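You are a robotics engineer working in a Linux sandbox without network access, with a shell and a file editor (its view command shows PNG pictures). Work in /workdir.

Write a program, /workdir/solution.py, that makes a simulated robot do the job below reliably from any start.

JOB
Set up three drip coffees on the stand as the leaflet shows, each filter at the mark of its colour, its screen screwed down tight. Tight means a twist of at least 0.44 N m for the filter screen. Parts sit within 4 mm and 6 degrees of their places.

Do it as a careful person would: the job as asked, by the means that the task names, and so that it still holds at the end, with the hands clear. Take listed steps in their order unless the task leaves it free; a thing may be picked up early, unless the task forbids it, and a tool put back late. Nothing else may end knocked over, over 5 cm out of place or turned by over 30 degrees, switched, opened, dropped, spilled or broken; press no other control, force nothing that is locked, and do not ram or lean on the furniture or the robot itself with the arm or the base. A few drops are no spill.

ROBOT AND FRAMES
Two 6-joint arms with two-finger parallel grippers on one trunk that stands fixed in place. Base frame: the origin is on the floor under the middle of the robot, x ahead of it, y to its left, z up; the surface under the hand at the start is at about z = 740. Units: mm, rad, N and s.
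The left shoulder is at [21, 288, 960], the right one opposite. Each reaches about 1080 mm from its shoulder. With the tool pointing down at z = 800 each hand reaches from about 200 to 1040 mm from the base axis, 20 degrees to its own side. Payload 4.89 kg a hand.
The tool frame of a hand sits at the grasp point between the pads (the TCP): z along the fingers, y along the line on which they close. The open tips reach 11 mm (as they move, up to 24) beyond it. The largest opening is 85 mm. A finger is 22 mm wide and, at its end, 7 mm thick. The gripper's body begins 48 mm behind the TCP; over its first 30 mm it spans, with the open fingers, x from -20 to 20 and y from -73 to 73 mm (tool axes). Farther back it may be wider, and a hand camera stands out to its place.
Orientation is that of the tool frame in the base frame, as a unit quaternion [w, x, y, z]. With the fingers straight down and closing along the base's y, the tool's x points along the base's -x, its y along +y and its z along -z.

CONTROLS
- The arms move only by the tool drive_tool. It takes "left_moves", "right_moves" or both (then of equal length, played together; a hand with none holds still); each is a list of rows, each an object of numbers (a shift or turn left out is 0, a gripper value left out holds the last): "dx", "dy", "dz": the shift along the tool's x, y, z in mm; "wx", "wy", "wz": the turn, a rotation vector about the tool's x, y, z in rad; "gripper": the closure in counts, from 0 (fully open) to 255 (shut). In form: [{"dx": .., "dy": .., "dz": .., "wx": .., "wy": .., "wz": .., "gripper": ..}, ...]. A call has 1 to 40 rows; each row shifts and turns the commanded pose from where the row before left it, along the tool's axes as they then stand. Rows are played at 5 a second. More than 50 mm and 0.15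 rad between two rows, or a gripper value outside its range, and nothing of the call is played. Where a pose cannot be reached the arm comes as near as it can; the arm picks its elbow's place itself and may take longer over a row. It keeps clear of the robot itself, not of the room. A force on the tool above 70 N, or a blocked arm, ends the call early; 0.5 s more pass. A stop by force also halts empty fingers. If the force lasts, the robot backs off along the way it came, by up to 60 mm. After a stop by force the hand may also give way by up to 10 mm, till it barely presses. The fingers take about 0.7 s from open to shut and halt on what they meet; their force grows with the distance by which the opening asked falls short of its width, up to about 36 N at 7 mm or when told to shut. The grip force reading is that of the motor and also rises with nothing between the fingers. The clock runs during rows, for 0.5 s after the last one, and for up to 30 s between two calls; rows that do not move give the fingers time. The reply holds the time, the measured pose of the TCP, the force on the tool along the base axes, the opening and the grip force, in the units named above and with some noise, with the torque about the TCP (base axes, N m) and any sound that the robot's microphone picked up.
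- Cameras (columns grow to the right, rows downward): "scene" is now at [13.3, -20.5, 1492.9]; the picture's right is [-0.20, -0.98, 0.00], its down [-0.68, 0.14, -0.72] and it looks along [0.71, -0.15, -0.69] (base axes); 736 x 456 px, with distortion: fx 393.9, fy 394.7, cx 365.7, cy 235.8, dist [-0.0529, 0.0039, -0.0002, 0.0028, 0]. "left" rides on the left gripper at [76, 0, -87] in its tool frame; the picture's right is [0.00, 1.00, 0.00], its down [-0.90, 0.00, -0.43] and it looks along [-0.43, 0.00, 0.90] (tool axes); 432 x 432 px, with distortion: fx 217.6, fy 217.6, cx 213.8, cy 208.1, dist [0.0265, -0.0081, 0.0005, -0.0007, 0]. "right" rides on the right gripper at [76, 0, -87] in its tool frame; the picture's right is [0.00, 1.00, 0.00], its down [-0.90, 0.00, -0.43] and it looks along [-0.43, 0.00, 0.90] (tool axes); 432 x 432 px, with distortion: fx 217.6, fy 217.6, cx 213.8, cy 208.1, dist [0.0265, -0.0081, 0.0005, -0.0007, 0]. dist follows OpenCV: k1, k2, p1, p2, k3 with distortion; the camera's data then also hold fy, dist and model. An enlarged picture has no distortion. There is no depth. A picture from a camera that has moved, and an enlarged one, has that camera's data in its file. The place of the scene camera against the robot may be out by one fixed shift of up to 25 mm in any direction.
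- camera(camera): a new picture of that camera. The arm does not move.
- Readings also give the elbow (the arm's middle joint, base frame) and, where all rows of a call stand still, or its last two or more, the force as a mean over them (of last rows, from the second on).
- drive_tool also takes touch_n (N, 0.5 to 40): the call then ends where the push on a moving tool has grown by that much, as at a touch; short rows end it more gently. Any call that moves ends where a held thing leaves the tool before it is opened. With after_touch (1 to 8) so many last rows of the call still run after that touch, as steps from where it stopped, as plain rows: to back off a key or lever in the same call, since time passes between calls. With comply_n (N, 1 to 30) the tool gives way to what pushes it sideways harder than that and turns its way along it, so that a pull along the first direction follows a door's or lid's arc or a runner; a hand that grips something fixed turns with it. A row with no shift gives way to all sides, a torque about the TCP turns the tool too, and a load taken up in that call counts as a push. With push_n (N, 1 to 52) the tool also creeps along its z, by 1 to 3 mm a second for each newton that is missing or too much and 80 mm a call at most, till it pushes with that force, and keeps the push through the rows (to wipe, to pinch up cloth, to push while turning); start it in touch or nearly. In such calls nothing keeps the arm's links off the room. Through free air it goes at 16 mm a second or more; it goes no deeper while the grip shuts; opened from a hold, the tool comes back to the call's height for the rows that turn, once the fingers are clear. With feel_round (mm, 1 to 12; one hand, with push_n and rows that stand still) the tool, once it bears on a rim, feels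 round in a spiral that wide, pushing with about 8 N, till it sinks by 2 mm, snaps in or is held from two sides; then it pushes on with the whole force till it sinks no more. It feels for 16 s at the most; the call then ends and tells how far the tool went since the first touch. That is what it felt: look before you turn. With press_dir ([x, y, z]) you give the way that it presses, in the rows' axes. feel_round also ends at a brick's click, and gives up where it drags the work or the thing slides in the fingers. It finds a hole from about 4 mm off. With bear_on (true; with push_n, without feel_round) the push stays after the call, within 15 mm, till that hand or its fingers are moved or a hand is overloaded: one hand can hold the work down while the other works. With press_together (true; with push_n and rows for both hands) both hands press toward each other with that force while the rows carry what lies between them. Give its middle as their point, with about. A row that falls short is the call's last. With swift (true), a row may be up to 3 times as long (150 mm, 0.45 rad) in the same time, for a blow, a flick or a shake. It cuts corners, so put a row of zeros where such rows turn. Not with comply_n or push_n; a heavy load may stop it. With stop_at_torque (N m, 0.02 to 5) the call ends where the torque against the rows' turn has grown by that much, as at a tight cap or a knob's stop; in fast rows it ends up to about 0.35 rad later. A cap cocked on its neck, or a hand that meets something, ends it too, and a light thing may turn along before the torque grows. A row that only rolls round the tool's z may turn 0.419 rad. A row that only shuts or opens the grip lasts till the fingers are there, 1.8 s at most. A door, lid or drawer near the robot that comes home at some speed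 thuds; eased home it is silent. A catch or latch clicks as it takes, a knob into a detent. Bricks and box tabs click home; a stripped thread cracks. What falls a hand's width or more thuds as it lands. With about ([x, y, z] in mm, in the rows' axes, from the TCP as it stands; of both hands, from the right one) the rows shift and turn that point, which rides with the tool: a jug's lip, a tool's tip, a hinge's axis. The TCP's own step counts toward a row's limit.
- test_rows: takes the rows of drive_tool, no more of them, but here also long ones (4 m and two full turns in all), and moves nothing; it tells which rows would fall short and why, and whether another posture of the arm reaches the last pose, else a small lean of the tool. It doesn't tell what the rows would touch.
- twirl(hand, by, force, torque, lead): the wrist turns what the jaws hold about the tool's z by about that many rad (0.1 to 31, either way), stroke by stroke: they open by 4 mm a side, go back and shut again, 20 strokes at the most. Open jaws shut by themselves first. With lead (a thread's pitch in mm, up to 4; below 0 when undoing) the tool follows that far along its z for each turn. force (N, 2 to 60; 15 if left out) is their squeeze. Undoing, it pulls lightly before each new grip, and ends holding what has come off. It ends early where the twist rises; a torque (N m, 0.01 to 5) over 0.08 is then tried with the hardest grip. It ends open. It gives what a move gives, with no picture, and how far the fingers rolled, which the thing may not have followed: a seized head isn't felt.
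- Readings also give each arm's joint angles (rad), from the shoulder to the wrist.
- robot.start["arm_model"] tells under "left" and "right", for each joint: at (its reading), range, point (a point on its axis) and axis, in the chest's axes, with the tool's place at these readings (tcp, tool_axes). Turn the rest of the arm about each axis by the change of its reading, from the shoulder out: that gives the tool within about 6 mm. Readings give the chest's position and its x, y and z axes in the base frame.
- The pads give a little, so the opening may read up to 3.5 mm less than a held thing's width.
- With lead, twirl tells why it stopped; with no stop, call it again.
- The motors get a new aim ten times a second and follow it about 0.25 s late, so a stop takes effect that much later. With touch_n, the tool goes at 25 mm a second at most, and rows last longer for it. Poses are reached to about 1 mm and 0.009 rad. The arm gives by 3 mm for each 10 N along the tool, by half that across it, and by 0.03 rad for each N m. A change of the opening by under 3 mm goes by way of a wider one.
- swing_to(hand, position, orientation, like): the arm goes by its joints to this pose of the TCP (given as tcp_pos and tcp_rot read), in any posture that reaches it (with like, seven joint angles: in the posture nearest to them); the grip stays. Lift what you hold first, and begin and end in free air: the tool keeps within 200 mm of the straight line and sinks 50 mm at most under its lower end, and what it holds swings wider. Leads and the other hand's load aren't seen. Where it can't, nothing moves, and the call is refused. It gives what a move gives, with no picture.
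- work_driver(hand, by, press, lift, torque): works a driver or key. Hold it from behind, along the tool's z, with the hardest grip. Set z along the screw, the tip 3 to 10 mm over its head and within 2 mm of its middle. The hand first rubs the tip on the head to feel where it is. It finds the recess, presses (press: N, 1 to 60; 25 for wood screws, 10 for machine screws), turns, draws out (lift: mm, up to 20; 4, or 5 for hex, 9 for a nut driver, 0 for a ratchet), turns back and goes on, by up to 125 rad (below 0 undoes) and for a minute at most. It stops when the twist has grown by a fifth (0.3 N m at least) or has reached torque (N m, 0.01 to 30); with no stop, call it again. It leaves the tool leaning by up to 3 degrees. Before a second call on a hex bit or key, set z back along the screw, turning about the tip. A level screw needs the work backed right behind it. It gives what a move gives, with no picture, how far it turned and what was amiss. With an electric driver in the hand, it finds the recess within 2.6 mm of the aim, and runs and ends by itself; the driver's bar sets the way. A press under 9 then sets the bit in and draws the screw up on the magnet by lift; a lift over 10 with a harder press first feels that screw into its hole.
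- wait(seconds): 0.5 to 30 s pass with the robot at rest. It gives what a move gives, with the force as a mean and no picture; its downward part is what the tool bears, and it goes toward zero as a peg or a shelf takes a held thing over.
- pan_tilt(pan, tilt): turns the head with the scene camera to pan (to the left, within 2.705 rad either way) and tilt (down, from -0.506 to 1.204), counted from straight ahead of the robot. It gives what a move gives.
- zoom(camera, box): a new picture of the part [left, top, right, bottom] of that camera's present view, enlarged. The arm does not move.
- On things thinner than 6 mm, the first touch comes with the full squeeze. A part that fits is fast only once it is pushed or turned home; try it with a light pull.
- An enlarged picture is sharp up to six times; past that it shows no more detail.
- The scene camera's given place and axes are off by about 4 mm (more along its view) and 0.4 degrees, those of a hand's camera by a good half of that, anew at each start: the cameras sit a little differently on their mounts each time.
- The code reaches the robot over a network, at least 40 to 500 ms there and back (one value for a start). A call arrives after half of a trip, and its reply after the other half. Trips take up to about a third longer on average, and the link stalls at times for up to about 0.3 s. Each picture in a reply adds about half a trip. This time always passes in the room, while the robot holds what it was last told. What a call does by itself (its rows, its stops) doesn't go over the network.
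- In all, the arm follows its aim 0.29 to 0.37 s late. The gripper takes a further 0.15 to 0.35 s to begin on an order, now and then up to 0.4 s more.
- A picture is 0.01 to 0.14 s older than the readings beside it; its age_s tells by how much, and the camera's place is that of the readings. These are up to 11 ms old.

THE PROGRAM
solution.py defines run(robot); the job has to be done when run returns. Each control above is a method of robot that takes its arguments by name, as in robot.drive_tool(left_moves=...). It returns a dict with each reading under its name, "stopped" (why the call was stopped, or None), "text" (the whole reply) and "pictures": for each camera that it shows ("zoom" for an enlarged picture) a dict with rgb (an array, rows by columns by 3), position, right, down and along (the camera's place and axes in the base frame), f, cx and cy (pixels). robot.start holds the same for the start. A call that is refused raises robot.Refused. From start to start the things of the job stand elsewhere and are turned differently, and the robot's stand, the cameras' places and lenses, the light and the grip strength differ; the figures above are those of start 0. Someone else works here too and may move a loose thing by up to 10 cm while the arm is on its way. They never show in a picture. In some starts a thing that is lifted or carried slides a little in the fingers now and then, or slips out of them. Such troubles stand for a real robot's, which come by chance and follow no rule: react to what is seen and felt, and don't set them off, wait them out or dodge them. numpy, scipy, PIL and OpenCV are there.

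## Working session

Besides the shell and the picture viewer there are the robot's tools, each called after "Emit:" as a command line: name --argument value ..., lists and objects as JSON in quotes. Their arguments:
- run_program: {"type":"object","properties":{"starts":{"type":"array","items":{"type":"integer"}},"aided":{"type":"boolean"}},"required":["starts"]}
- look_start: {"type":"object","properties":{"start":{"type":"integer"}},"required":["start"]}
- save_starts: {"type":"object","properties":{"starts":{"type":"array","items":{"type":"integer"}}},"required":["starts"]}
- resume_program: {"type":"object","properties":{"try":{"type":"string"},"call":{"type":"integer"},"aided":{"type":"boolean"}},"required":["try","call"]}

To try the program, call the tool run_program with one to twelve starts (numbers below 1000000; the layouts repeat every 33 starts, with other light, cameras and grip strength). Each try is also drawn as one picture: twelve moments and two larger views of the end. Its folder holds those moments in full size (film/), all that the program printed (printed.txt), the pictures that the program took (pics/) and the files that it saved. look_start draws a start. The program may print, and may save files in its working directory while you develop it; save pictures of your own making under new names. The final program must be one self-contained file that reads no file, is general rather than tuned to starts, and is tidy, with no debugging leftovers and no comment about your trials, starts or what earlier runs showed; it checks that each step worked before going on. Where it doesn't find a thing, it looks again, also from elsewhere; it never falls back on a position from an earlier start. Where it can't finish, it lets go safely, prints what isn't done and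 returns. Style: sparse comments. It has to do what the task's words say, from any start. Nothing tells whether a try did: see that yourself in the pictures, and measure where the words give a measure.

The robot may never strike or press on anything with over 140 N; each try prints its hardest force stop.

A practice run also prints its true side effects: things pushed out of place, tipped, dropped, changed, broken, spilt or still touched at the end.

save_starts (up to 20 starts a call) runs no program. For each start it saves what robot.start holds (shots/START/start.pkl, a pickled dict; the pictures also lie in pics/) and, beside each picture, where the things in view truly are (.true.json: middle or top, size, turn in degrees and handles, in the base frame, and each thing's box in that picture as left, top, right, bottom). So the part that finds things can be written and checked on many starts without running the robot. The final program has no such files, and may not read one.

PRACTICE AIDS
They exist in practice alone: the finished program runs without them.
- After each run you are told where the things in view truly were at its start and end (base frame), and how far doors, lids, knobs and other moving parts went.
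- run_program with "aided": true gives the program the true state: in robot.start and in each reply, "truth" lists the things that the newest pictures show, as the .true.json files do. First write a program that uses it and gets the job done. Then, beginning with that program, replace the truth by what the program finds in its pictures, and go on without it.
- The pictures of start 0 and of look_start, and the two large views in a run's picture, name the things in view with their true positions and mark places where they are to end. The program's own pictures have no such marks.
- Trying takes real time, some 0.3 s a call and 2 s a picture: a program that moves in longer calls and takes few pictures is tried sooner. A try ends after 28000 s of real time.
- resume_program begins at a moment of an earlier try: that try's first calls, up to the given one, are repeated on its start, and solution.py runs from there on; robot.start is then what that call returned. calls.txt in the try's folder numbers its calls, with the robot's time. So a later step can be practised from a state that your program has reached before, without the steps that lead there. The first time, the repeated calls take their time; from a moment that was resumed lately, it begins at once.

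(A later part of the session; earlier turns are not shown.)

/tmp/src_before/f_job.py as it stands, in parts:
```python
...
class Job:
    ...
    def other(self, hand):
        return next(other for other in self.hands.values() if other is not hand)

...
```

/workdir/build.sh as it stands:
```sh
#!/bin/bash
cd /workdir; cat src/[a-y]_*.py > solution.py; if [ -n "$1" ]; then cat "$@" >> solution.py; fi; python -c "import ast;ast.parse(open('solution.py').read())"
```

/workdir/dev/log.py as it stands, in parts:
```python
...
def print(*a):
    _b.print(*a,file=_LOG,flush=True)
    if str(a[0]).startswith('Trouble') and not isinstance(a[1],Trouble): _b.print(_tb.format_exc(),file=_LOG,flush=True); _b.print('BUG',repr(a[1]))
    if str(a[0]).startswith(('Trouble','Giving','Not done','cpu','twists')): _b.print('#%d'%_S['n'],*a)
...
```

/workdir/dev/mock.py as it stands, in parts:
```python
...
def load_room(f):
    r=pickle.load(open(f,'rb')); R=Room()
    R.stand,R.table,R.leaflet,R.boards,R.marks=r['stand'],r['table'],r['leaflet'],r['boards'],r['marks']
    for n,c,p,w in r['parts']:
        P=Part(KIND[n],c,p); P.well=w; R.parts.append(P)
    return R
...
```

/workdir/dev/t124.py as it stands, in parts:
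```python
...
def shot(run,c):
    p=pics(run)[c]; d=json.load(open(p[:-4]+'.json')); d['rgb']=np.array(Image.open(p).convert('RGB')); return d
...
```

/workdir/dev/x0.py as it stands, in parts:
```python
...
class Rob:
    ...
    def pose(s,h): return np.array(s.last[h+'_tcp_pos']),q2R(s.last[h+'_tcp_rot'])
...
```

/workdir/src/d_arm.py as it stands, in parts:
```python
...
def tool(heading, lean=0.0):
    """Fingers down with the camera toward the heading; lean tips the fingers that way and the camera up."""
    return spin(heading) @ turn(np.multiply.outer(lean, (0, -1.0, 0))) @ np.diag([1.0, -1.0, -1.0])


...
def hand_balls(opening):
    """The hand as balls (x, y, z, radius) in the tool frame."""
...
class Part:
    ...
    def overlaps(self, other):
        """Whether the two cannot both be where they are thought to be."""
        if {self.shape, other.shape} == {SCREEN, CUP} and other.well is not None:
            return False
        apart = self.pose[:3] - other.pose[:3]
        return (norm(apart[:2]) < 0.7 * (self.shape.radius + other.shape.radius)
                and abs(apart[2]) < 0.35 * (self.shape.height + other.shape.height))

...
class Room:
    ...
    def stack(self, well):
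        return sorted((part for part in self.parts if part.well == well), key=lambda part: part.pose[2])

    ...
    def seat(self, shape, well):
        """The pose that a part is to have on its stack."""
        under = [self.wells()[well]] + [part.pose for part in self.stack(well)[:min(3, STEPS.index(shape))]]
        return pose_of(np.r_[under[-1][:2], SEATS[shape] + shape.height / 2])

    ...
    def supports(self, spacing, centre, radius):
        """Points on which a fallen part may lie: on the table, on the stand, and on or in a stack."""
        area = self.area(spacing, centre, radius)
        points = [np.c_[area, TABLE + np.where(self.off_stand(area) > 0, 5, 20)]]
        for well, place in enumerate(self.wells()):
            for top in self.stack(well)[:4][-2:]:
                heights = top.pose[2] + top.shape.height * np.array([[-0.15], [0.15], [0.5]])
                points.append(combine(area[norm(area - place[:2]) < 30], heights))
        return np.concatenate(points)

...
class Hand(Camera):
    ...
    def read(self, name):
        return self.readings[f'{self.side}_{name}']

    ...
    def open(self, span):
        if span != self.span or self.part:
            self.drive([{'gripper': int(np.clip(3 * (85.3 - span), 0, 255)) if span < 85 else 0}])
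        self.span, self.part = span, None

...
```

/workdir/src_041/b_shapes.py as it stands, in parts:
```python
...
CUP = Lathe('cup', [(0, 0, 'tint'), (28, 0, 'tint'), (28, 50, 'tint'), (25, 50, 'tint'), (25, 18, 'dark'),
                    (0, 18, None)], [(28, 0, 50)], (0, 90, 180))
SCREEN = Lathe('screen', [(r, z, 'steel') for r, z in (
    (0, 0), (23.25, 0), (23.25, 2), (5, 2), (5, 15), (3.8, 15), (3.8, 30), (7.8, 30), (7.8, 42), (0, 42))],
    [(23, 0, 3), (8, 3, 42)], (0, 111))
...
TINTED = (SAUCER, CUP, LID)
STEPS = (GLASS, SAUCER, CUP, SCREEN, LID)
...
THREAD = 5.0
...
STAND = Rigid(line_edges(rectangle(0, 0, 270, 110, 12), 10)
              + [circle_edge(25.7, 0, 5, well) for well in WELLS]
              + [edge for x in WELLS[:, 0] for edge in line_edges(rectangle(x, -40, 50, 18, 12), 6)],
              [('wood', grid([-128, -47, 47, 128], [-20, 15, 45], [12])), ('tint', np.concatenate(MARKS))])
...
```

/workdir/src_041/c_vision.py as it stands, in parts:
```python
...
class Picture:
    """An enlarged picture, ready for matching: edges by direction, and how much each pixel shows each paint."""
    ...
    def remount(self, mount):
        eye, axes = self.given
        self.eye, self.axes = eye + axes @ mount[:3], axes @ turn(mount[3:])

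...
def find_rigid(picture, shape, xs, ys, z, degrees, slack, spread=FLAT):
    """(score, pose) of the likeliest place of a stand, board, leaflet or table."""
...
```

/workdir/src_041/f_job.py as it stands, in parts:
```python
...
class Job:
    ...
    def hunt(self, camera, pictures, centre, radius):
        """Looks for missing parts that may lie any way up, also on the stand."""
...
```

```bash
cd /workdir && export OMP_NUM_THREADS=1 OPENBLAS_NUM_THREADS=1; python - <<'E'
def sub(p,a,b):
    s=open(p).read(); assert s.count(a)==1,a
    open(p,'w').write(s.replace(a,b))
d='src/d_arm.py'
sub(d,'''        """Whether the two cannot both be where they are thought to be."""
        if {self.shape, other.shape} == {SCREEN, CUP} and other.well is not None:
''','''        """Whether the two cannot both be where they are thought to be. The parts of a stack nest in each other."""
        if (other.well is not None and STEPS.index(self.shape) > STEPS.index(other.shape)
                and self.pose[2] > other.pose[2]):
''')
sub(d,'''            for top in self.stack(well)[:4][-2:]:
                heights = top.pose[2] + top.shape.height * np.array([[-0.15], [0.15], [0.5]])
''','''            for top in self.stack(well)[:3][-2:]:
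                heights = top.pose[2] + top.shape.height * np.array([[-0.15], [0.15], [0.42]])
''')
E
cat > dev/t125.py <<'E'
import sys; sys.path[:0]=['/workdir/dev']
from t124 import *
def case(run,stand,depths,calls,close,colour,setbacks=1):
    R=load_room('runs/036_start224/room.pkl'); R.stand=np.r_[stand[:2],752,0,0,np.radians(stand[2])]; R.parts=[]
    for w,n in enumerate(depths):
        for sh in STEPS[:n]:
            p=R.seat(sh,w); p[2]-=THREAD*(sh is SCREEN); R.parts.append(Part(sh,R.marks[w] if sh in TINTED else 'tint',p,w))
    j=Job.__new__(Job); j.room=R; j.phantoms=[]; j.setbacks=setbacks
    class H: part=None; position=np.array([300,500,1100.]); rotation=tool(0); balls=staticmethod(lambda:hand_balls(85))
    j.hands={'left':H}
    P=[Picture(shot(run,c)) for c in calls]; C=Picture(shot(run,close))
    if P[0].eye[2]>1300:
        near=np.arange(-30,31,3); s,st=find_rigid(P[0],STAND,R.stand[0]+near,R.stand[1]+near,752,[stand[2]],4.)
        for p in P+[C]: p.remount(np.r_[(R.stand[:3]-st[:3])@p.axes,0,0,0])
    class Cam: close_up=staticmethod(lambda *a:C); hidden=staticmethod(lambda *a:False)
    loc=j.locate; L=[]
    j.locate=lambda *a:(L.append(loc(*a)),L[-1])[1]
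    n=len(R.parts); j.hunt(Cam,P,R.stand[:2],140)
    print(run,calls,'best %.2f'%max([l[0] for l in L]+[0]),[(str(p),np.round(p.pose[:3]).tolist(),p.well) for p in R.parts[n:]])
case('041_start125',(787,-98,-171),(5,5,4),[785],787,'blue')
case('041_start125',(787,-98,-171),(5,5,4),[729],729,'blue',3)
case('041_start125',(787,-98,-171),(5,5,4),[749],749,'blue',2)
case('037_start100',(788,-73,49),(4,4,4),[695],695,'blue',3)
case('037_start102',(825,-70,-90),(4,4,4),[654],654,'red',3)
case('037_start102',(825,-70,-90),(4,4,4),[665],665,'red',2)
E
python dev/t125.py; grep -n "overlaps" src/*.py
```

```text
041_start125 [785] best 0.74 [('blue lid', [695.0, -121.0, 889.0], 2)]
041_start125 [729] best 0.39 []
041_start125 [749] best 0.48 []
037_start100 [695] best 0.39 []
037_start102 [654] best 0.39 []
037_start102 [665] best 0.45 []
src/d_arm.py:87:    def overlaps(self, other):
src/f_job.py:132:            if part.kind in wanted and not any(part.overlaps(other) for other in seen + others):
src/f_job.py:159:                        or any(Part(*kind, pose).overlaps(other) for other in room.parts)):
```

```bash
cd /workdir && ./build.sh && wc -l solution.py && awk 'length>120' solution.py | wc -l; grep -n -i "truth" solution.py | head; diff solution.py cand_041.py; cp solution.py cand_042.py; rm -rf src_042; cp -r src src_042; python3 -c "import ast;ast.parse(open('solution.py').read())"; python3 -m pyflakes solution.py 2>&1 | head
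```

```text
1872 solution.py
0
608,610c608,609
<         """Whether the two cannot both be where they are thought to be. The parts of a stack nest in each other."""
<         if (other.well is not None and STEPS.index(self.shape) > STEPS.index(other.shape)
<                 and self.pose[2] > other.pose[2]):
---
>         """Whether the two cannot both be where they are thought to be."""
>         if {self.shape, other.shape} == {SCREEN, CUP} and other.well is not None:
679,680c678,679
<             for top in self.stack(well)[:3][-2:]:
<                 heights = top.pose[2] + top.shape.height * np.array([[-0.15], [0.15], [0.42]])
---
>             for top in self.stack(well)[:4][-2:]:
>                 heights = top.pose[2] + top.shape.height * np.array([[-0.15], [0.15], [0.5]])
python3.13: No module named pyflakes
```

Emit:
run_program --starts '[125,134,135,136,137,138,139,140,141,142,143,144]'

```text
start 125: the program ran to its end; ended at 1497 s after 783 calls; force stops 0; side effects: none; picture: runs/042_start125/film.png
truly, at the start (base frame, mm): coffee stand middle [873.0, -49.0, 752.0], turned 156.0 degrees; milk glass middle [974.0, 379.0, 784.0], turned -160.0 degrees; red drip saucer middle [1068.0, 260.0, 749.0], turned 36.0 degrees; red filter cup middle [1093.0, -531.0, 765.0], turned -109.0 degrees; red filter lid middle [722.0, -204.0, 761.0], turned 93.0 degrees; milk glass middle [756.0, 472.0, 776.0], turned 156.0 degrees; gold drip saucer middle [800.0, 130.0, 757.0], turned 114.0 degrees; gold filter cup middle [865.0, -369.0, 773.0], turned -27.0 degrees; gold filter lid middle [1080.0, -351.0, 758.0], turned -108.0 degrees; milk glass middle [698.0, 184.0, 776.0], turned -5.0 degrees; blue drip saucer middle [836.0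, 297.0, 757.0], turned 153.0 degrees; blue filter cup middle [703.0, -382.0, 765.0], turned -68.0 degrees; blue filter lid middle [784.0, -474.0, 766.0], turned 166.0 degrees; filter screen middle [865.0, -280.0, 769.0], turned -90.0 degrees; filter screen middle [928.0, -467.0, 769.0], turned -102.0 degrees; filter screen middle [865.0, -490.0, 769.0], turned -90.0 degrees
truly, at the end (base frame, mm): coffee stand middle [782.0, -107.0, 752.0], turned -177.0 degrees; milk glass middle [877.0, -109.0, 788.0], turned 169.0 degrees; red drip saucer middle [876.0, -110.0, 827.0], turned 6.0 degrees; red filter cup middle [876.0, -110.0, 852.0], turned -37.0 degrees; red filter lid middle [876.0, -111.0, 889.0], turned 92.0 degrees; milk glass middle [783.0, -115.0, 788.0], turned 134.0 degrees; gold drip saucer middle [782.0, -115.0, 827.0], turned 68.0 degrees; gold filter cup middle [781.0, -115.0, 852.0], turned -14.0 degrees; gold filter lid middle [781.0, -116.0, 889.0], turned -93.0 degrees; milk glass middle [689.0, -119.0, 788.0], turned -35.0 degrees; blue drip saucer middle [688.0, -119.0, 827.0], turned 108.0 degrees; blue filter cup middle [688.0, -119.0, 852.0], turned -39.0 degrees; blue filter lid middle [689.0, -119.0, 889.0], turned -165.0 degrees; filter screen middle [781.0, -115.0, 866.0], turned -76.0 degrees
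Trouble: the glass has turned in the fingers
Trouble: the fingers missed the glass
Well 1 is set up, its screen tightened with 0.61 N m.
Well 2 is set up, its screen tightened with 0.63 N m.
Well 3 is set up, its screen tightened with 0.62 N m.

start 134: the program ran to its end; ended at 1275 s after 795 calls; force stops 0; side effects: none; picture: runs/042_start134/film.png
truly, at the start (base frame, mm): coffee stand middle [825.0, -170.0, 752.0], turned -90.0 degrees; milk glass middle [896.0, 45.0, 784.0], turned 120.0 degrees; red drip saucer middle [654.0, 115.0, 750.0], turned -101.0 degrees; red filter cup middle [1054.0, -660.0, 765.0], turned -1.0 degrees; red filter lid middle [637.0, -512.0, 758.0], turned 38.0 degrees; milk glass middle [1052.0, 185.0, 776.0], turned -151.0 degrees; gold drip saucer middle [793.0, 139.0, 757.0], turned -71.0 degrees; gold filter cup middle [693.0, -95.0, 765.0], turned -103.0 degrees; gold filter lid middle [1014.0, -451.0, 758.0], turned -21.0 degrees; milk glass middle [671.0, 255.0, 780.0], turned 163.0 degrees; blue drip saucer middle [915.0, 333.0, 752.0], turned 12.0 degrees; blue filter cup middle [665.0, -628.0, 769.0], turned -135.0 degrees; blue filter lid middle [693.0, -357.0, 766.0], turned -77.0 degrees; filter screen middle [889.0, -350.0, 769.0], turned 154.0 degrees; filter screen middle [799.0, -521.0, 769.0], turned -170.0 degrees; filter screen middle [791.0, -596.0, 769.0], turned -85.0 degrees
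truly, at the end (base frame, mm): coffee stand middle [816.0, -169.0, 752.0], turned -90.0 degrees; milk glass middle [824.0, -74.0, 788.0], turned 120.0 degrees; red drip saucer middle [824.0, -74.0, 827.0], turned -132.0 degrees; red filter cup middle [824.0, -75.0, 852.0], turned 60.0 degrees; red filter lid middle [824.0, -74.0, 889.0], turned 82.0 degrees; milk glass middle [825.0, -263.0, 788.0], turned 174.0 degrees; gold drip saucer middle [824.0, -168.0, 827.0], turned -86.0 degrees; gold filter cup middle [823.0, -169.0, 852.0], turned -119.0 degrees; gold filter lid middle [823.0, -169.0, 889.0], turned -6.0 degrees; milk glass middle [824.0, -167.0, 788.0], turned 133.0 degrees; blue drip saucer middle [824.0, -264.0, 827.0], turned -53.0 degrees; blue filter cup middle [823.0, -264.0, 852.0], turned -111.0 degrees; blue filter lid middle [822.0, -264.0, 889.0], turned -62.0 degrees; filter screen middle [823.0, -264.0, 866.0], turned 148.0 degrees
Well 1 is set up, its screen tightened with 0.60 N m.
Well 2 is set up, its screen tightened with 0.60 N m.
Well 3 is set up, its screen tightened with 0.55 N m.

start 135: the program ran to its end; ended at 1168 s after 730 calls; force stops 0; side effects: none; picture: runs/042_start135/film.png
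truly, at the start (base frame, mm): coffee stand middle [825.0, -70.0, 752.0], turned -90.0 degrees; milk glass middle [1020.0, 222.0, 776.0], turned 105.0 degrees; red drip saucer middle [739.0, 136.0, 757.0], turned -174.0 degrees; red filter cup middle [650.0, -318.0, 765.0], turned -58.0 degrees; red filter lid middle [707.0, -411.0, 766.0], turned 77.0 degrees; milk glass middle [858.0, 272.0, 784.0], turned -179.0 degrees; gold drip saucer middle [727.0, 353.0, 757.0], turned 59.0 degrees; gold filter cup middle [692.0, -116.0, 765.0], turned 0.0 degrees; gold filter lid middle [689.0, -591.0, 758.0], turned 6.0 degrees; milk glass middle [940.0, -12.0, 776.0], turned 172.0 degrees; blue drip saucer middle [940.0, 436.0, 752.0], turned -91.0 degrees; blue filter cup middle [970.0, -380.0, 765.0], turned 14.0 degrees; blue filter lid middle [687.0, 19.0, 758.0], turned -160.0 degrees; filter screen middle [809.0, -264.0, 769.0], turned -78.0 degrees; filter screen middle [892.0, -442.0, 769.0], turned -50.0 degrees; filter screen middle [741.0, -493.0, 769.0], turned -37.0 degrees
truly, at the end (base frame, mm): coffee stand middle [825.0, -70.0, 752.0], turned -90.0 degrees; milk glass middle [834.0, -69.0, 788.0], turned 89.0 degrees; red drip saucer middle [833.0, 25.0, 827.0], turned -174.0 degrees; red filter cup middle [833.0, 24.0, 852.0], turned -29.0 degrees; red filter lid middle [833.0, 25.0, 889.0], turned 106.0 degrees; milk glass middle [833.0, -162.0, 788.0], turned 163.0 degrees; gold drip saucer middle [833.0, -69.0, 827.0], turned 43.0 degrees; gold filter cup middle [833.0, -70.0, 852.0], turned -1.0 degrees; gold filter lid middle [832.0, -69.0, 889.0], turned 48.0 degrees; milk glass middle [833.0, 26.0, 788.0], turned 172.0 degrees; blue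 drip saucer middle [833.0, -163.0, 827.0], turned -124.0 degrees; blue filter cup middle [833.0, -164.0, 852.0], turned 26.0 degrees; blue filter lid middle [833.0, -164.0, 889.0], turned -176.0 degrees; filter screen middle [833.0, -70.0, 866.0], turned -63.0 degrees
Well 1 is set up, its screen tightened with 0.56 N m.
Well 2 is set up, its screen tightened with 0.56 N m.
Well 3 is set up, its screen tightened with 0.56 N m.

start 136: the program ran to its end; ended at 1087 s after 720 calls; force stops 0; side effects: none; picture: runs/042_start136/film.png
truly, at the start (base frame, mm): coffee stand middle [825.0, -120.0, 752.0], turned -90.0 degrees; milk glass middle [985.0, 354.0, 776.0], turned -68.0 degrees; red drip saucer middle [995.0, 231.0, 749.0], turned -112.0 degrees; red filter cup middle [936.0, -419.0, 773.0], turned 89.0 degrees; red filter lid middle [1043.0, -547.0, 758.0], turned -103.0 degrees; milk glass middle [942.0, -60.0, 776.0], turned -75.0 degrees; gold drip saucer middle [873.0, 183.0, 757.0], turned -90.0 degrees; gold filter cup middle [930.0, -213.0, 765.0], turned -105.0 degrees; gold filter lid middle [667.0, -430.0, 759.0], turned -129.0 degrees; milk glass middle [680.0, -164.0, 776.0], turned 149.0 degrees; blue drip saucer middle [738.0, 209.0, 757.0], turned -37.0 degrees; blue filter cup middle [647.0, -557.0, 765.0], turned 23.0 degrees; blue filter lid middle [674.0, -330.0, 763.0], turned -111.0 degrees; filter screen middle [815.0, -330.0, 769.0], turned -90.0 degrees; filter screen middle [827.0, -436.0, 769.0], turned -111.0 degrees; filter screen middle [901.0, -636.0, 761.0], turned -142.0 degrees
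truly, at the end (base frame, mm): coffee stand middle [825.0, -120.0, 752.0], turned -90.0 degrees; milk glass middle [833.0, -214.0, 788.0], turned -115.0 degrees; red drip saucer middle [834.0, -26.0, 827.0], turned -144.0 degrees; red filter cup middle [833.0, -26.0, 852.0], turned 116.0 degrees; red filter lid middle [833.0, -26.0, 889.0], turned -73.0 degrees; milk glass middle [833.0, -119.0, 788.0], turned -76.0 degrees; gold drip saucer middle [833.0, -120.0, 827.0], turned -106.0 degrees; gold filter cup middle [833.0, -120.0, 852.0], turned -136.0 degrees; gold filter lid middle [832.0, -120.0, 889.0], turned -98.0 degrees; milk glass middle [833.0, -25.0, 788.0], turned 149.0 degrees; blue drip saucer middle [832.0, -214.0, 827.0], turned -59.0 degrees; blue filter cup middle [832.0, -215.0, 852.0], turned 46.0 degrees; blue filter lid middle [833.0, -214.0, 889.0], turned -95.0 degrees; filter screen middle [833.0, -120.0, 866.0], turned -77.0 degrees
Well 1 is set up, its screen tightened with 0.62 N m.
Well 2 is set up, its screen tightened with 0.64 N m.
Well 3 is set up, its screen tightened with 0.63 N m.

start 137: the program ran to its end; ended at 1433 s after 766 calls; force stops 0; side effects: none; picture: runs/042_start137/film.png
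truly, at the start (base frame, mm): coffee stand middle [796.0, -75.0, 752.0], turned 137.0 degrees; milk glass middle [757.0, 456.0, 776.0], turned -117.0 degrees; red drip saucer middle [815.0, 245.0, 757.0], turned -90.0 degrees; red filter cup middle [908.0, -489.0, 773.0], turned -96.0 degrees; red filter lid middle [815.0, -456.0, 766.0], turned -7.0 degrees; milk glass middle [899.0, 458.0, 776.0], turned -57.0 degrees; gold drip saucer middle [952.0, 274.0, 757.0], turned -120.0 degrees; gold filter cup middle [940.0, -297.0, 773.0], turned 102.0 degrees; gold filter lid middle [697.0, -331.0, 758.0], turned 68.0 degrees; milk glass middle [917.0, 162.0, 784.0], turned 125.0 degrees; blue drip saucer middle [704.0, 279.0, 750.0], turned -51.0 degrees; blue filter cup middle [707.0, -536.0, 765.0], turned 130.0 degrees; blue filter lid middle [1047.0, -377.0, 758.0], turned 7.0 degrees; filter screen middle [837.0, -314.0, 769.0], turned 162.0 degrees; filter screen middle [904.0, -397.0, 769.0], turned 141.0 degrees; filter screen middle [897.0, -573.0, 761.0], turned 109.0 degrees
truly, at the end (base frame, mm): coffee stand middle [786.0, -114.0, 752.0], turned -179.0 degrees; milk glass middle [881.0, -119.0, 788.0], turned -146.0 degrees; red drip saucer middle [881.0, -120.0, 827.0], turned -109.0 degrees; red filter cup middle [880.0, -120.0, 852.0], turned -71.0 degrees; red filter lid middle [880.0, -120.0, 889.0], turned 24.0 degrees; milk glass middle [693.0, -124.0, 788.0], turned -103.0 degrees; gold drip saucer middle [786.0, -122.0, 827.0], turned -159.0 degrees; gold filter cup middle [785.0, -123.0, 852.0], turned 110.0 degrees; gold filter lid middle [786.0, -121.0, 889.0], turned 83.0 degrees; milk glass middle [786.0, -122.0, 788.0], turned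 105.0 degrees; blue drip saucer middle [692.0, -124.0, 827.0], turned -52.0 degrees; blue filter cup middle [691.0, -124.0, 852.0], turned 156.0 degrees; blue filter lid middle [692.0, -123.0, 889.0], turned 37.0 degrees; filter screen middle [880.0, -120.0, 866.0], turned 172.0 degrees
Trouble: the fingers missed the screen
Well 1 is set up, its screen tightened with 0.56 N m.
Well 2 is set up, its screen tightened with 0.60 N m.
Well 3 is set up, its screen tightened with 0.62 N m.

start 138: the program ran to its end; ended at 1232 s after 811 calls; force stops 0; side effects: none; picture: runs/042_start138/film.png
truly, at the start (base frame, mm): coffee stand middle [825.0, -70.0, 752.0], turned -90.0 degrees; milk glass middle [736.0, 340.0, 784.0], turned 147.0 degrees; red drip saucer middle [775.0, 147.0, 757.0], turned 32.0 degrees; red filter cup middle [869.0, -607.0, 765.0], turned 32.0 degrees; red filter lid middle [719.0, -80.0, 758.0], turned -105.0 degrees; milk glass middle [654.0, 210.0, 776.0], turned -44.0 degrees; gold drip saucer middle [1009.0, 242.0, 749.0], turned -105.0 degrees; gold filter cup middle [906.0, -254.0, 773.0], turned 169.0 degrees; gold filter lid middle [687.0, -610.0, 758.0], turned -51.0 degrees; milk glass middle [713.0, 9.0, 776.0], turned 170.0 degrees; blue drip saucer middle [944.0, 433.0, 752.0], turned -171.0 degrees; blue filter cup middle [937.0, -420.0, 773.0], turned -68.0 degrees; blue filter lid middle [679.0, -325.0, 764.0], turned -28.0 degrees; filter screen middle [762.0, -285.0, 769.0], turned -2.0 degrees; filter screen middle [801.0, -424.0, 769.0], turned 114.0 degrees; filter screen middle [815.0, -490.0, 769.0], turned -90.0 degrees
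truly, at the end (base frame, mm): coffee stand middle [825.0, -70.0, 752.0], turned -90.0 degrees; milk glass middle [834.0, -163.0, 788.0], turned 116.0 degrees; red drip saucer middle [831.0, 26.0, 827.0], turned 15.0 degrees; red filter cup middle [832.0, 24.0, 852.0], turned 74.0 degrees; red filter lid middle [832.0, 24.0, 889.0], turned -90.0 degrees; milk glass middle [832.0, 25.0, 788.0], turned -60.0 degrees; gold drip saucer middle [834.0, -70.0, 827.0], turned -121.0 degrees; gold filter cup middle [833.0, -70.0, 852.0], turned -177.0 degrees; gold filter lid middle [834.0, -70.0, 889.0], turned -7.0 degrees; milk glass middle [834.0, -69.0, 788.0], turned 154.0 degrees; blue drip saucer middle [833.0, -163.0, 827.0], turned 146.0 degrees; blue filter cup middle [832.0, -164.0, 852.0], turned -53.0 degrees; blue filter lid middle [833.0, -163.0, 889.0], turned -13.0 degrees; filter screen middle [833.0, -70.0, 866.0], turned 13.0 degrees
Well 1 is set up, its screen tightened with 0.54 N m.
Well 2 is set up, its screen tightened with 0.63 N m.
Well 3 is set up, its screen tightened with 0.60 N m.

start 139: the program ran to its end; ended at 1212 s after 828 calls; force stops 0; side effects: none; picture: runs/042_start139/film.png
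truly, at the start (base frame, mm): coffee stand middle [875.0, -70.0, 752.0], turned -90.0 degrees; milk glass middle [853.0, 136.0, 784.0], turned -115.0 degrees; red drip saucer middle [957.0, 164.0, 757.0], turned -109.0 degrees; red filter cup middle [1055.0, -509.0, 765.0], turned 136.0 degrees; red filter lid middle [960.0, -461.0, 766.0], turned -81.0 degrees; milk glass middle [968.0, 449.0, 776.0], turned 175.0 degrees; gold drip saucer middle [712.0, 135.0, 750.0], turned -10.0 degrees; gold filter cup middle [894.0, -349.0, 773.0], turned -176.0 degrees; gold filter lid middle [728.0, -289.0, 763.0], turned 179.0 degrees; milk glass middle [748.0, -102.0, 776.0], turned -62.0 degrees; blue drip saucer middle [714.0, 357.0, 750.0], turned -10.0 degrees; blue filter cup middle [1055.0, -390.0, 765.0], turned 95.0 degrees; blue filter lid middle [745.0, -370.0, 766.0], turned -80.0 degrees; filter screen middle [856.0, -253.0, 769.0], turned 73.0 degrees; filter screen middle [873.0, -426.0, 769.0], turned 78.0 degrees; filter screen middle [696.0, -464.0, 761.0], turned 54.0 degrees
truly, at the end (base frame, mm): coffee stand middle [844.0, -69.0, 752.0], turned -90.0 degrees; milk glass middle [853.0, -68.0, 788.0], turned -135.0 degrees; red drip saucer middle [851.0, 26.0, 827.0], turned -125.0 degrees; red filter cup middle [851.0, 25.0, 852.0], turned -179.0 degrees; red filter lid middle [851.0, 26.0, 889.0], turned -49.0 degrees; milk glass middle [854.0, -162.0, 788.0], turned 129.0 degrees; gold drip saucer middle [853.0, -69.0, 827.0], turned -59.0 degrees; gold filter cup middle [852.0, -69.0, 852.0], turned -165.0 degrees; gold filter lid middle [853.0, -69.0, 889.0], turned -165.0 degrees; milk glass middle [852.0, 25.0, 788.0], turned -47.0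 degrees; blue drip saucer middle [853.0, -162.0, 827.0], turned -47.0 degrees; blue filter cup middle [852.0, -163.0, 852.0], turned 107.0 degrees; blue filter lid middle [853.0, -163.0, 889.0], turned -64.0 degrees; filter screen middle [852.0, -163.0, 866.0], turned 114.0 degrees; filter screen middle [852.0, -69.0, 866.0], turned 112.0 degrees
Well 1 is set up, its screen tightened with 0.57 N m.
Well 2 is set up, its screen tightened with 0.58 N m.
Well 3 is set up, its screen tightened with 0.57 N m.

start 140: the program ran to its end; ended at 1303 s after 823 calls; force stops 0; side effects: none; picture: runs/042_start140/film.png
truly, at the start (base frame, mm): coffee stand middle [825.0, -120.0, 752.0], turned -90.0 degrees; milk glass middle [780.0, 319.0, 784.0], turned -174.0 degrees; red drip saucer middle [741.0, 230.0, 757.0], turned -114.0 degrees; red filter cup middle [632.0, -571.0, 765.0], turned 150.0 degrees; red filter lid middle [823.0, -579.0, 766.0], turned 103.0 degrees; milk glass middle [953.0, 268.0, 782.0], turned -39.0 degrees; gold drip saucer middle [672.0, -186.0, 749.0], turned -63.0 degrees; gold filter cup middle [930.0, -359.0, 773.0], turned -171.0 degrees; gold filter lid middle [743.0, -547.0, 766.0], turned -92.0 degrees; milk glass middle [799.0, 104.0, 784.0], turned -153.0 degrees; blue drip saucer middle [670.0, 83.0, 753.0], turned 83.0 degrees; blue filter cup middle [974.0, -459.0, 770.0], turned 128.0 degrees; blue filter lid middle [736.0, -424.0, 766.0], turned -146.0 degrees; filter screen middle [849.0, -317.0, 769.0], turned 13.0 degrees; filter screen middle [846.0, -414.0, 769.0], turned -178.0 degrees; filter screen middle [897.0, -552.0, 769.0], turned -76.0 degrees
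truly, at the end (base frame, mm): coffee stand middle [825.0, -120.0, 752.0], turned -90.0 degrees; milk glass middle [834.0, -212.0, 788.0], turned 142.0 degrees; red drip saucer middle [834.0, -25.0, 827.0], turned -128.0 degrees; red filter cup middle [833.0, -25.0, 852.0], turned -166.0 degrees; red filter lid middle [833.0, -25.0, 889.0], turned 147.0 degrees; milk glass middle [834.0, -119.0, 788.0], turned -73.0 degrees; gold drip saucer middle [833.0, -118.0, 827.0], turned -71.0 degrees; gold filter cup middle [833.0, -119.0, 852.0], turned -165.0 degrees; gold filter lid middle [832.0, -121.0, 889.0], turned -63.0 degrees; milk glass middle [833.0, -24.0, 788.0], turned -169.0 degrees; blue drip saucer middle [833.0, -213.0, 827.0], turned 12.0 degrees; blue filter cup middle [833.0, -214.0, 852.0], turned 135.0 degrees; blue filter lid middle [834.0, -213.0, 889.0], turned -130.0 degrees; filter screen middle [833.0, -119.0, 866.0], turned 18.0 degrees
Well 1 is set up, its screen tightened with 0.63 N m.
Well 2 is set up, its screen tightened with 0.57 N m.
Well 3 is set up, its screen tightened with 0.54 N m.

start 141: the program ran to its end; ended at 1318 s after 764 calls; force stops 0; side effects: none; picture: runs/042_start141/film.png
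truly, at the start (base frame, mm): coffee stand middle [875.0, -70.0, 752.0], turned -90.0 degrees; milk glass middle [967.0, 367.0, 784.0], turned 121.0 degrees; red drip saucer middle [815.0, 245.0, 757.0], turned -90.0 degrees; red filter cup middle [692.0, -319.0, 765.0], turned -86.0 degrees; red filter lid middle [740.0, -164.0, 758.0], turned 12.0 degrees; milk glass middle [935.0, 127.0, 784.0], turned 167.0 degrees; gold drip saucer middle [699.0, 148.0, 749.0], turned -67.0 degrees; gold filter cup middle [682.0, -477.0, 765.0], turned 163.0 degrees; gold filter lid middle [790.0, -418.0, 766.0], turned -20.0 degrees; milk glass middle [1015.0, 273.0, 776.0], turned -68.0 degrees; blue drip saucer middle [815.0, 350.0, 757.0], turned -90.0 degrees; blue filter cup middle [951.0, -385.0, 773.0], turned -90.0 degrees; blue filter lid middle [736.0, 12.0, 758.0], turned 122.0 degrees; filter screen middle [865.0, -280.0, 769.0], turned -90.0 degrees; filter screen middle [774.0, -339.0, 769.0], turned -79.0 degrees; filter screen middle [915.0, -478.0, 769.0], turned 119.0 degrees
truly, at the end (base frame, mm): coffee stand middle [856.0, -70.0, 752.0], turned -81.0 degrees; milk glass middle [850.0, 25.0, 788.0], turned 135.0 degrees; red drip saucer middle [848.0, 25.0, 827.0], turned -106.0 degrees; red filter cup middle [848.0, 24.0, 852.0], turned -73.0 degrees; red filter lid middle [849.0, 25.0, 889.0], turned 27.0 degrees; milk glass middle [879.0, -161.0, 788.0], turned 152.0 degrees; gold drip saucer middle [864.0, -68.0, 827.0], turned -99.0 degrees; gold filter cup middle [863.0, -69.0, 852.0], turned -169.0 degrees; gold filter lid middle [864.0, -68.0, 889.0], turned 10.0 degrees; milk glass middle [863.0, -67.0, 788.0], turned -99.0 degrees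; blue drip saucer middle [878.0, -162.0, 827.0], turned -122.0 degrees; blue filter cup middle [878.0, -162.0, 852.0], turned -76.0 degrees; blue filter lid middle [878.0, -162.0, 889.0], turned 118.0 degrees; filter screen middle [863.0, -69.0, 866.0], turned -77.0 degrees
Trouble: the blue lid slipped out
Well 1 is set up, its screen tightened with 0.61 N m.
Well 2 is set up, its screen tightened with 0.56 N m.
Well 3 is set up, its screen tightened with 0.61 N m.

start 142: the program ran to its end; ended at 1218 s after 802 calls; force stops 0; side effects: none; picture: runs/042_start142/film.png
truly, at the start (base frame, mm): coffee stand middle [860.0, -46.0, 752.0], turned -165.0 degrees; milk glass middle [939.0, 331.0, 784.0], turned -90.0 degrees; red drip saucer middle [820.0, 225.0, 757.0], turned -90.0 degrees; red filter cup middle [1008.0, -513.0, 770.0], turned 79.0 degrees; red filter lid middle [699.0, -327.0, 758.0], turned 87.0 degrees; milk glass middle [993.0, 253.0, 784.0], turned 18.0 degrees; gold drip saucer middle [722.0, 327.0, 750.0], turned -172.0 degrees; gold filter cup middle [855.0, -287.0, 773.0], turned 10.0 degrees; gold filter lid middle [725.0, -502.0, 763.0], turned 88.0 degrees; milk glass middle [819.0, 104.0, 784.0], turned -86.0 degrees; blue drip saucer middle [957.0, 451.0, 749.0], turned 13.0 degrees; blue filter cup middle [1004.0, -370.0, 770.0], turned 156.0 degrees; blue filter lid middle [719.0, -205.0, 761.0], turned 37.0 degrees; filter screen middle [874.0, -178.0, 761.0], turned -169.0 degrees; filter screen middle [865.0, -385.0, 769.0], turned -90.0 degrees; filter screen middle [879.0, -514.0, 769.0], turned -96.0 degrees
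truly, at the end (base frame, mm): coffee stand middle [781.0, -85.0, 752.0], turned -174.0 degrees; milk glass middle [689.0, -102.0, 788.0], turned -115.0 degrees; red drip saucer middle [876.0, -82.0, 827.0], turned -91.0 degrees; red filter cup middle [875.0, -83.0, 852.0], turned 109.0 degrees; red filter lid middle [875.0, -82.0, 889.0], turned 104.0 degrees; milk glass middle [876.0, -83.0, 788.0], turned 2.0 degrees; gold drip saucer middle [781.0, -93.0, 827.0], turned 45.0 degrees; gold filter cup middle [781.0, -94.0, 852.0], turned 25.0 degrees; gold filter lid middle [782.0, -93.0, 889.0], turned 118.0 degrees; milk glass middle [782.0, -92.0, 788.0], turned -101.0 degrees; blue drip saucer middle [689.0, -103.0, 827.0], turned -33.0 degrees; blue filter cup middle [688.0, -104.0, 852.0], turned -155.0 degrees; blue filter lid middle [688.0, -103.0, 889.0], turned 51.0 degrees; filter screen middle [688.0, -104.0, 866.0], turned -153.0 degrees
Trouble: stopped in row 11 (right hand): the held thing left the tool; the commanded pose is now the measured one
Well 1 is set up, its screen tightened with 0.62 N m.
Well 2 is set up, its screen tightened with 0.60 N m.
Well 3 is set up, its screen tightened with 0.59 N m.

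start 143: the program ran to its end; ended at 1527 s after 883 calls; force stops 0; side effects: none; picture: runs/042_start143/film.png
truly, at the start (base frame, mm): coffee stand middle [825.0, -120.0, 752.0], turned -90.0 degrees; milk glass middle [968.0, 198.0, 780.0], turned 115.0 degrees; red drip saucer middle [813.0, 185.0, 757.0], turned 86.0 degrees; red filter cup middle [1011.0, -435.0, 765.0], turned 167.0 degrees; red filter lid middle [666.0, -109.0, 758.0], turned 100.0 degrees; milk glass middle [786.0, 404.0, 776.0], turned 147.0 degrees; gold drip saucer middle [936.0, 319.0, 757.0], turned 128.0 degrees; gold filter cup middle [925.0, -350.0, 773.0], turned -3.0 degrees; gold filter lid middle [910.0, -445.0, 766.0], turned 97.0 degrees; milk glass middle [742.0, 64.0, 784.0], turned -100.0 degrees; blue drip saucer middle [685.0, 314.0, 756.0], turned 92.0 degrees; blue filter cup middle [675.0, -411.0, 770.0], turned -45.0 degrees; blue filter lid middle [650.0, -511.0, 758.0], turned 69.0 degrees; filter screen middle [808.0, -353.0, 769.0], turned 24.0 degrees; filter screen middle [793.0, -448.0, 769.0], turned -47.0 degrees; filter screen middle [763.0, -529.0, 769.0], turned 71.0 degrees
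truly, at the end (base frame, mm): coffee stand middle [825.0, -120.0, 752.0], turned -90.0 degrees; milk glass middle [834.0, -119.0, 788.0], turned 77.0 degrees; red drip saucer middle [833.0, -25.0, 827.0], turned 86.0 degrees; red filter cup middle [833.0, -26.0, 852.0], turned -165.0 degrees; red filter lid middle [833.0, -26.0, 889.0], turned 113.0 degrees; milk glass middle [834.0, -215.0, 788.0], turned 97.0 degrees; gold drip saucer middle [833.0, -120.0, 827.0], turned 117.0 degrees; gold filter cup middle [833.0, -120.0, 852.0], turned 9.0 degrees; gold filter lid middle [833.0, -120.0, 889.0], turned 128.0 degrees; milk glass middle [834.0, -25.0, 788.0], turned -116.0 degrees; blue drip saucer middle [834.0, -214.0, 827.0], turned 35.0 degrees; blue filter cup middle [833.0, -213.0, 852.0], turned -29.0 degrees; blue filter lid middle [833.0, -214.0, 889.0], turned 98.0 degrees; filter screen middle [833.0, -213.0, 866.0], turned 44.0 degrees
Trouble: the glass has turned in the fingers
Trouble: stopped in row 9 (left hand): the held thing left the tool; the commanded pose is now the measured one
Well 1 is set up, its screen tightened with 0.62 N m.
Well 2 is set up, its screen tightened with 0.64 N m.
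Well 3 is set up, its screen tightened with 0.62 N m.

start 144: the program ran to its end; ended at 1242 s after 762 calls; force stops 0; side effects: none; picture: runs/042_start144/film.png
truly, at the start (base frame, mm): coffee stand middle [875.0, -70.0, 752.0], turned -90.0 degrees; milk glass middle [1049.0, 350.0, 776.0], turned 42.0 degrees; red drip saucer middle [691.0, 199.0, 749.0], turned 151.0 degrees; red filter cup middle [1031.0, -489.0, 769.0], turned 106.0 degrees; red filter lid middle [747.0, -427.0, 764.0], turned 94.0 degrees; milk glass middle [916.0, 377.0, 784.0], turned -85.0 degrees; gold drip saucer middle [718.0, -6.0, 749.0], turned -66.0 degrees; gold filter cup middle [700.0, -220.0, 765.0], turned -179.0 degrees; gold filter lid middle [736.0, -314.0, 763.0], turned -147.0 degrees; milk glass middle [822.0, 137.0, 784.0], turned -156.0 degrees; blue drip saucer middle [835.0, 266.0, 757.0], turned -34.0 degrees; blue filter cup middle [977.0, -285.0, 773.0], turned 63.0 degrees; blue filter lid middle [866.0, -290.0, 766.0], turned -140.0 degrees; filter screen middle [776.0, -188.0, 761.0], turned 20.0 degrees; filter screen middle [879.0, -395.0, 769.0], turned -87.0 degrees; filter screen middle [884.0, -499.0, 769.0], turned -87.0 degrees
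truly, at the end (base frame, mm): coffee stand middle [856.0, -72.0, 752.0], turned -82.0 degrees; milk glass middle [851.0, 22.0, 788.0], turned 11.0 degrees; red drip saucer middle [851.0, 23.0, 827.0], turned 136.0 degrees; red filter cup middle [850.0, 22.0, 852.0], turned 151.0 degrees; red filter lid middle [849.0, 22.0, 889.0], turned 125.0 degrees; milk glass middle [878.0, -163.0, 788.0], turned -116.0 degrees; gold drip saucer middle [863.0, -70.0, 827.0], turned -72.0 degrees; gold filter cup middle [863.0, -71.0, 852.0], turned -166.0 degrees; gold filter lid middle [863.0, -70.0, 889.0], turned -134.0 degrees; milk glass middle [864.0, -69.0, 788.0], turned -169.0 degrees; blue drip saucer middle [876.0, -163.0, 827.0], turned -59.0 degrees; blue filter cup middle [877.0, -163.0, 852.0], turned 60.0 degrees; blue filter lid middle [876.0, -164.0, 889.0], turned -126.0 degrees; filter screen middle [877.0, -163.0, 866.0], turned -26.0 degrees
Trouble: the right hand did not get there
Well 1 is set up, its screen tightened with 0.61 N m.
Well 2 is set up, its screen tightened with 0.60 N m.
Well 3 is set up, its screen tightened with 0.61 N m.
```

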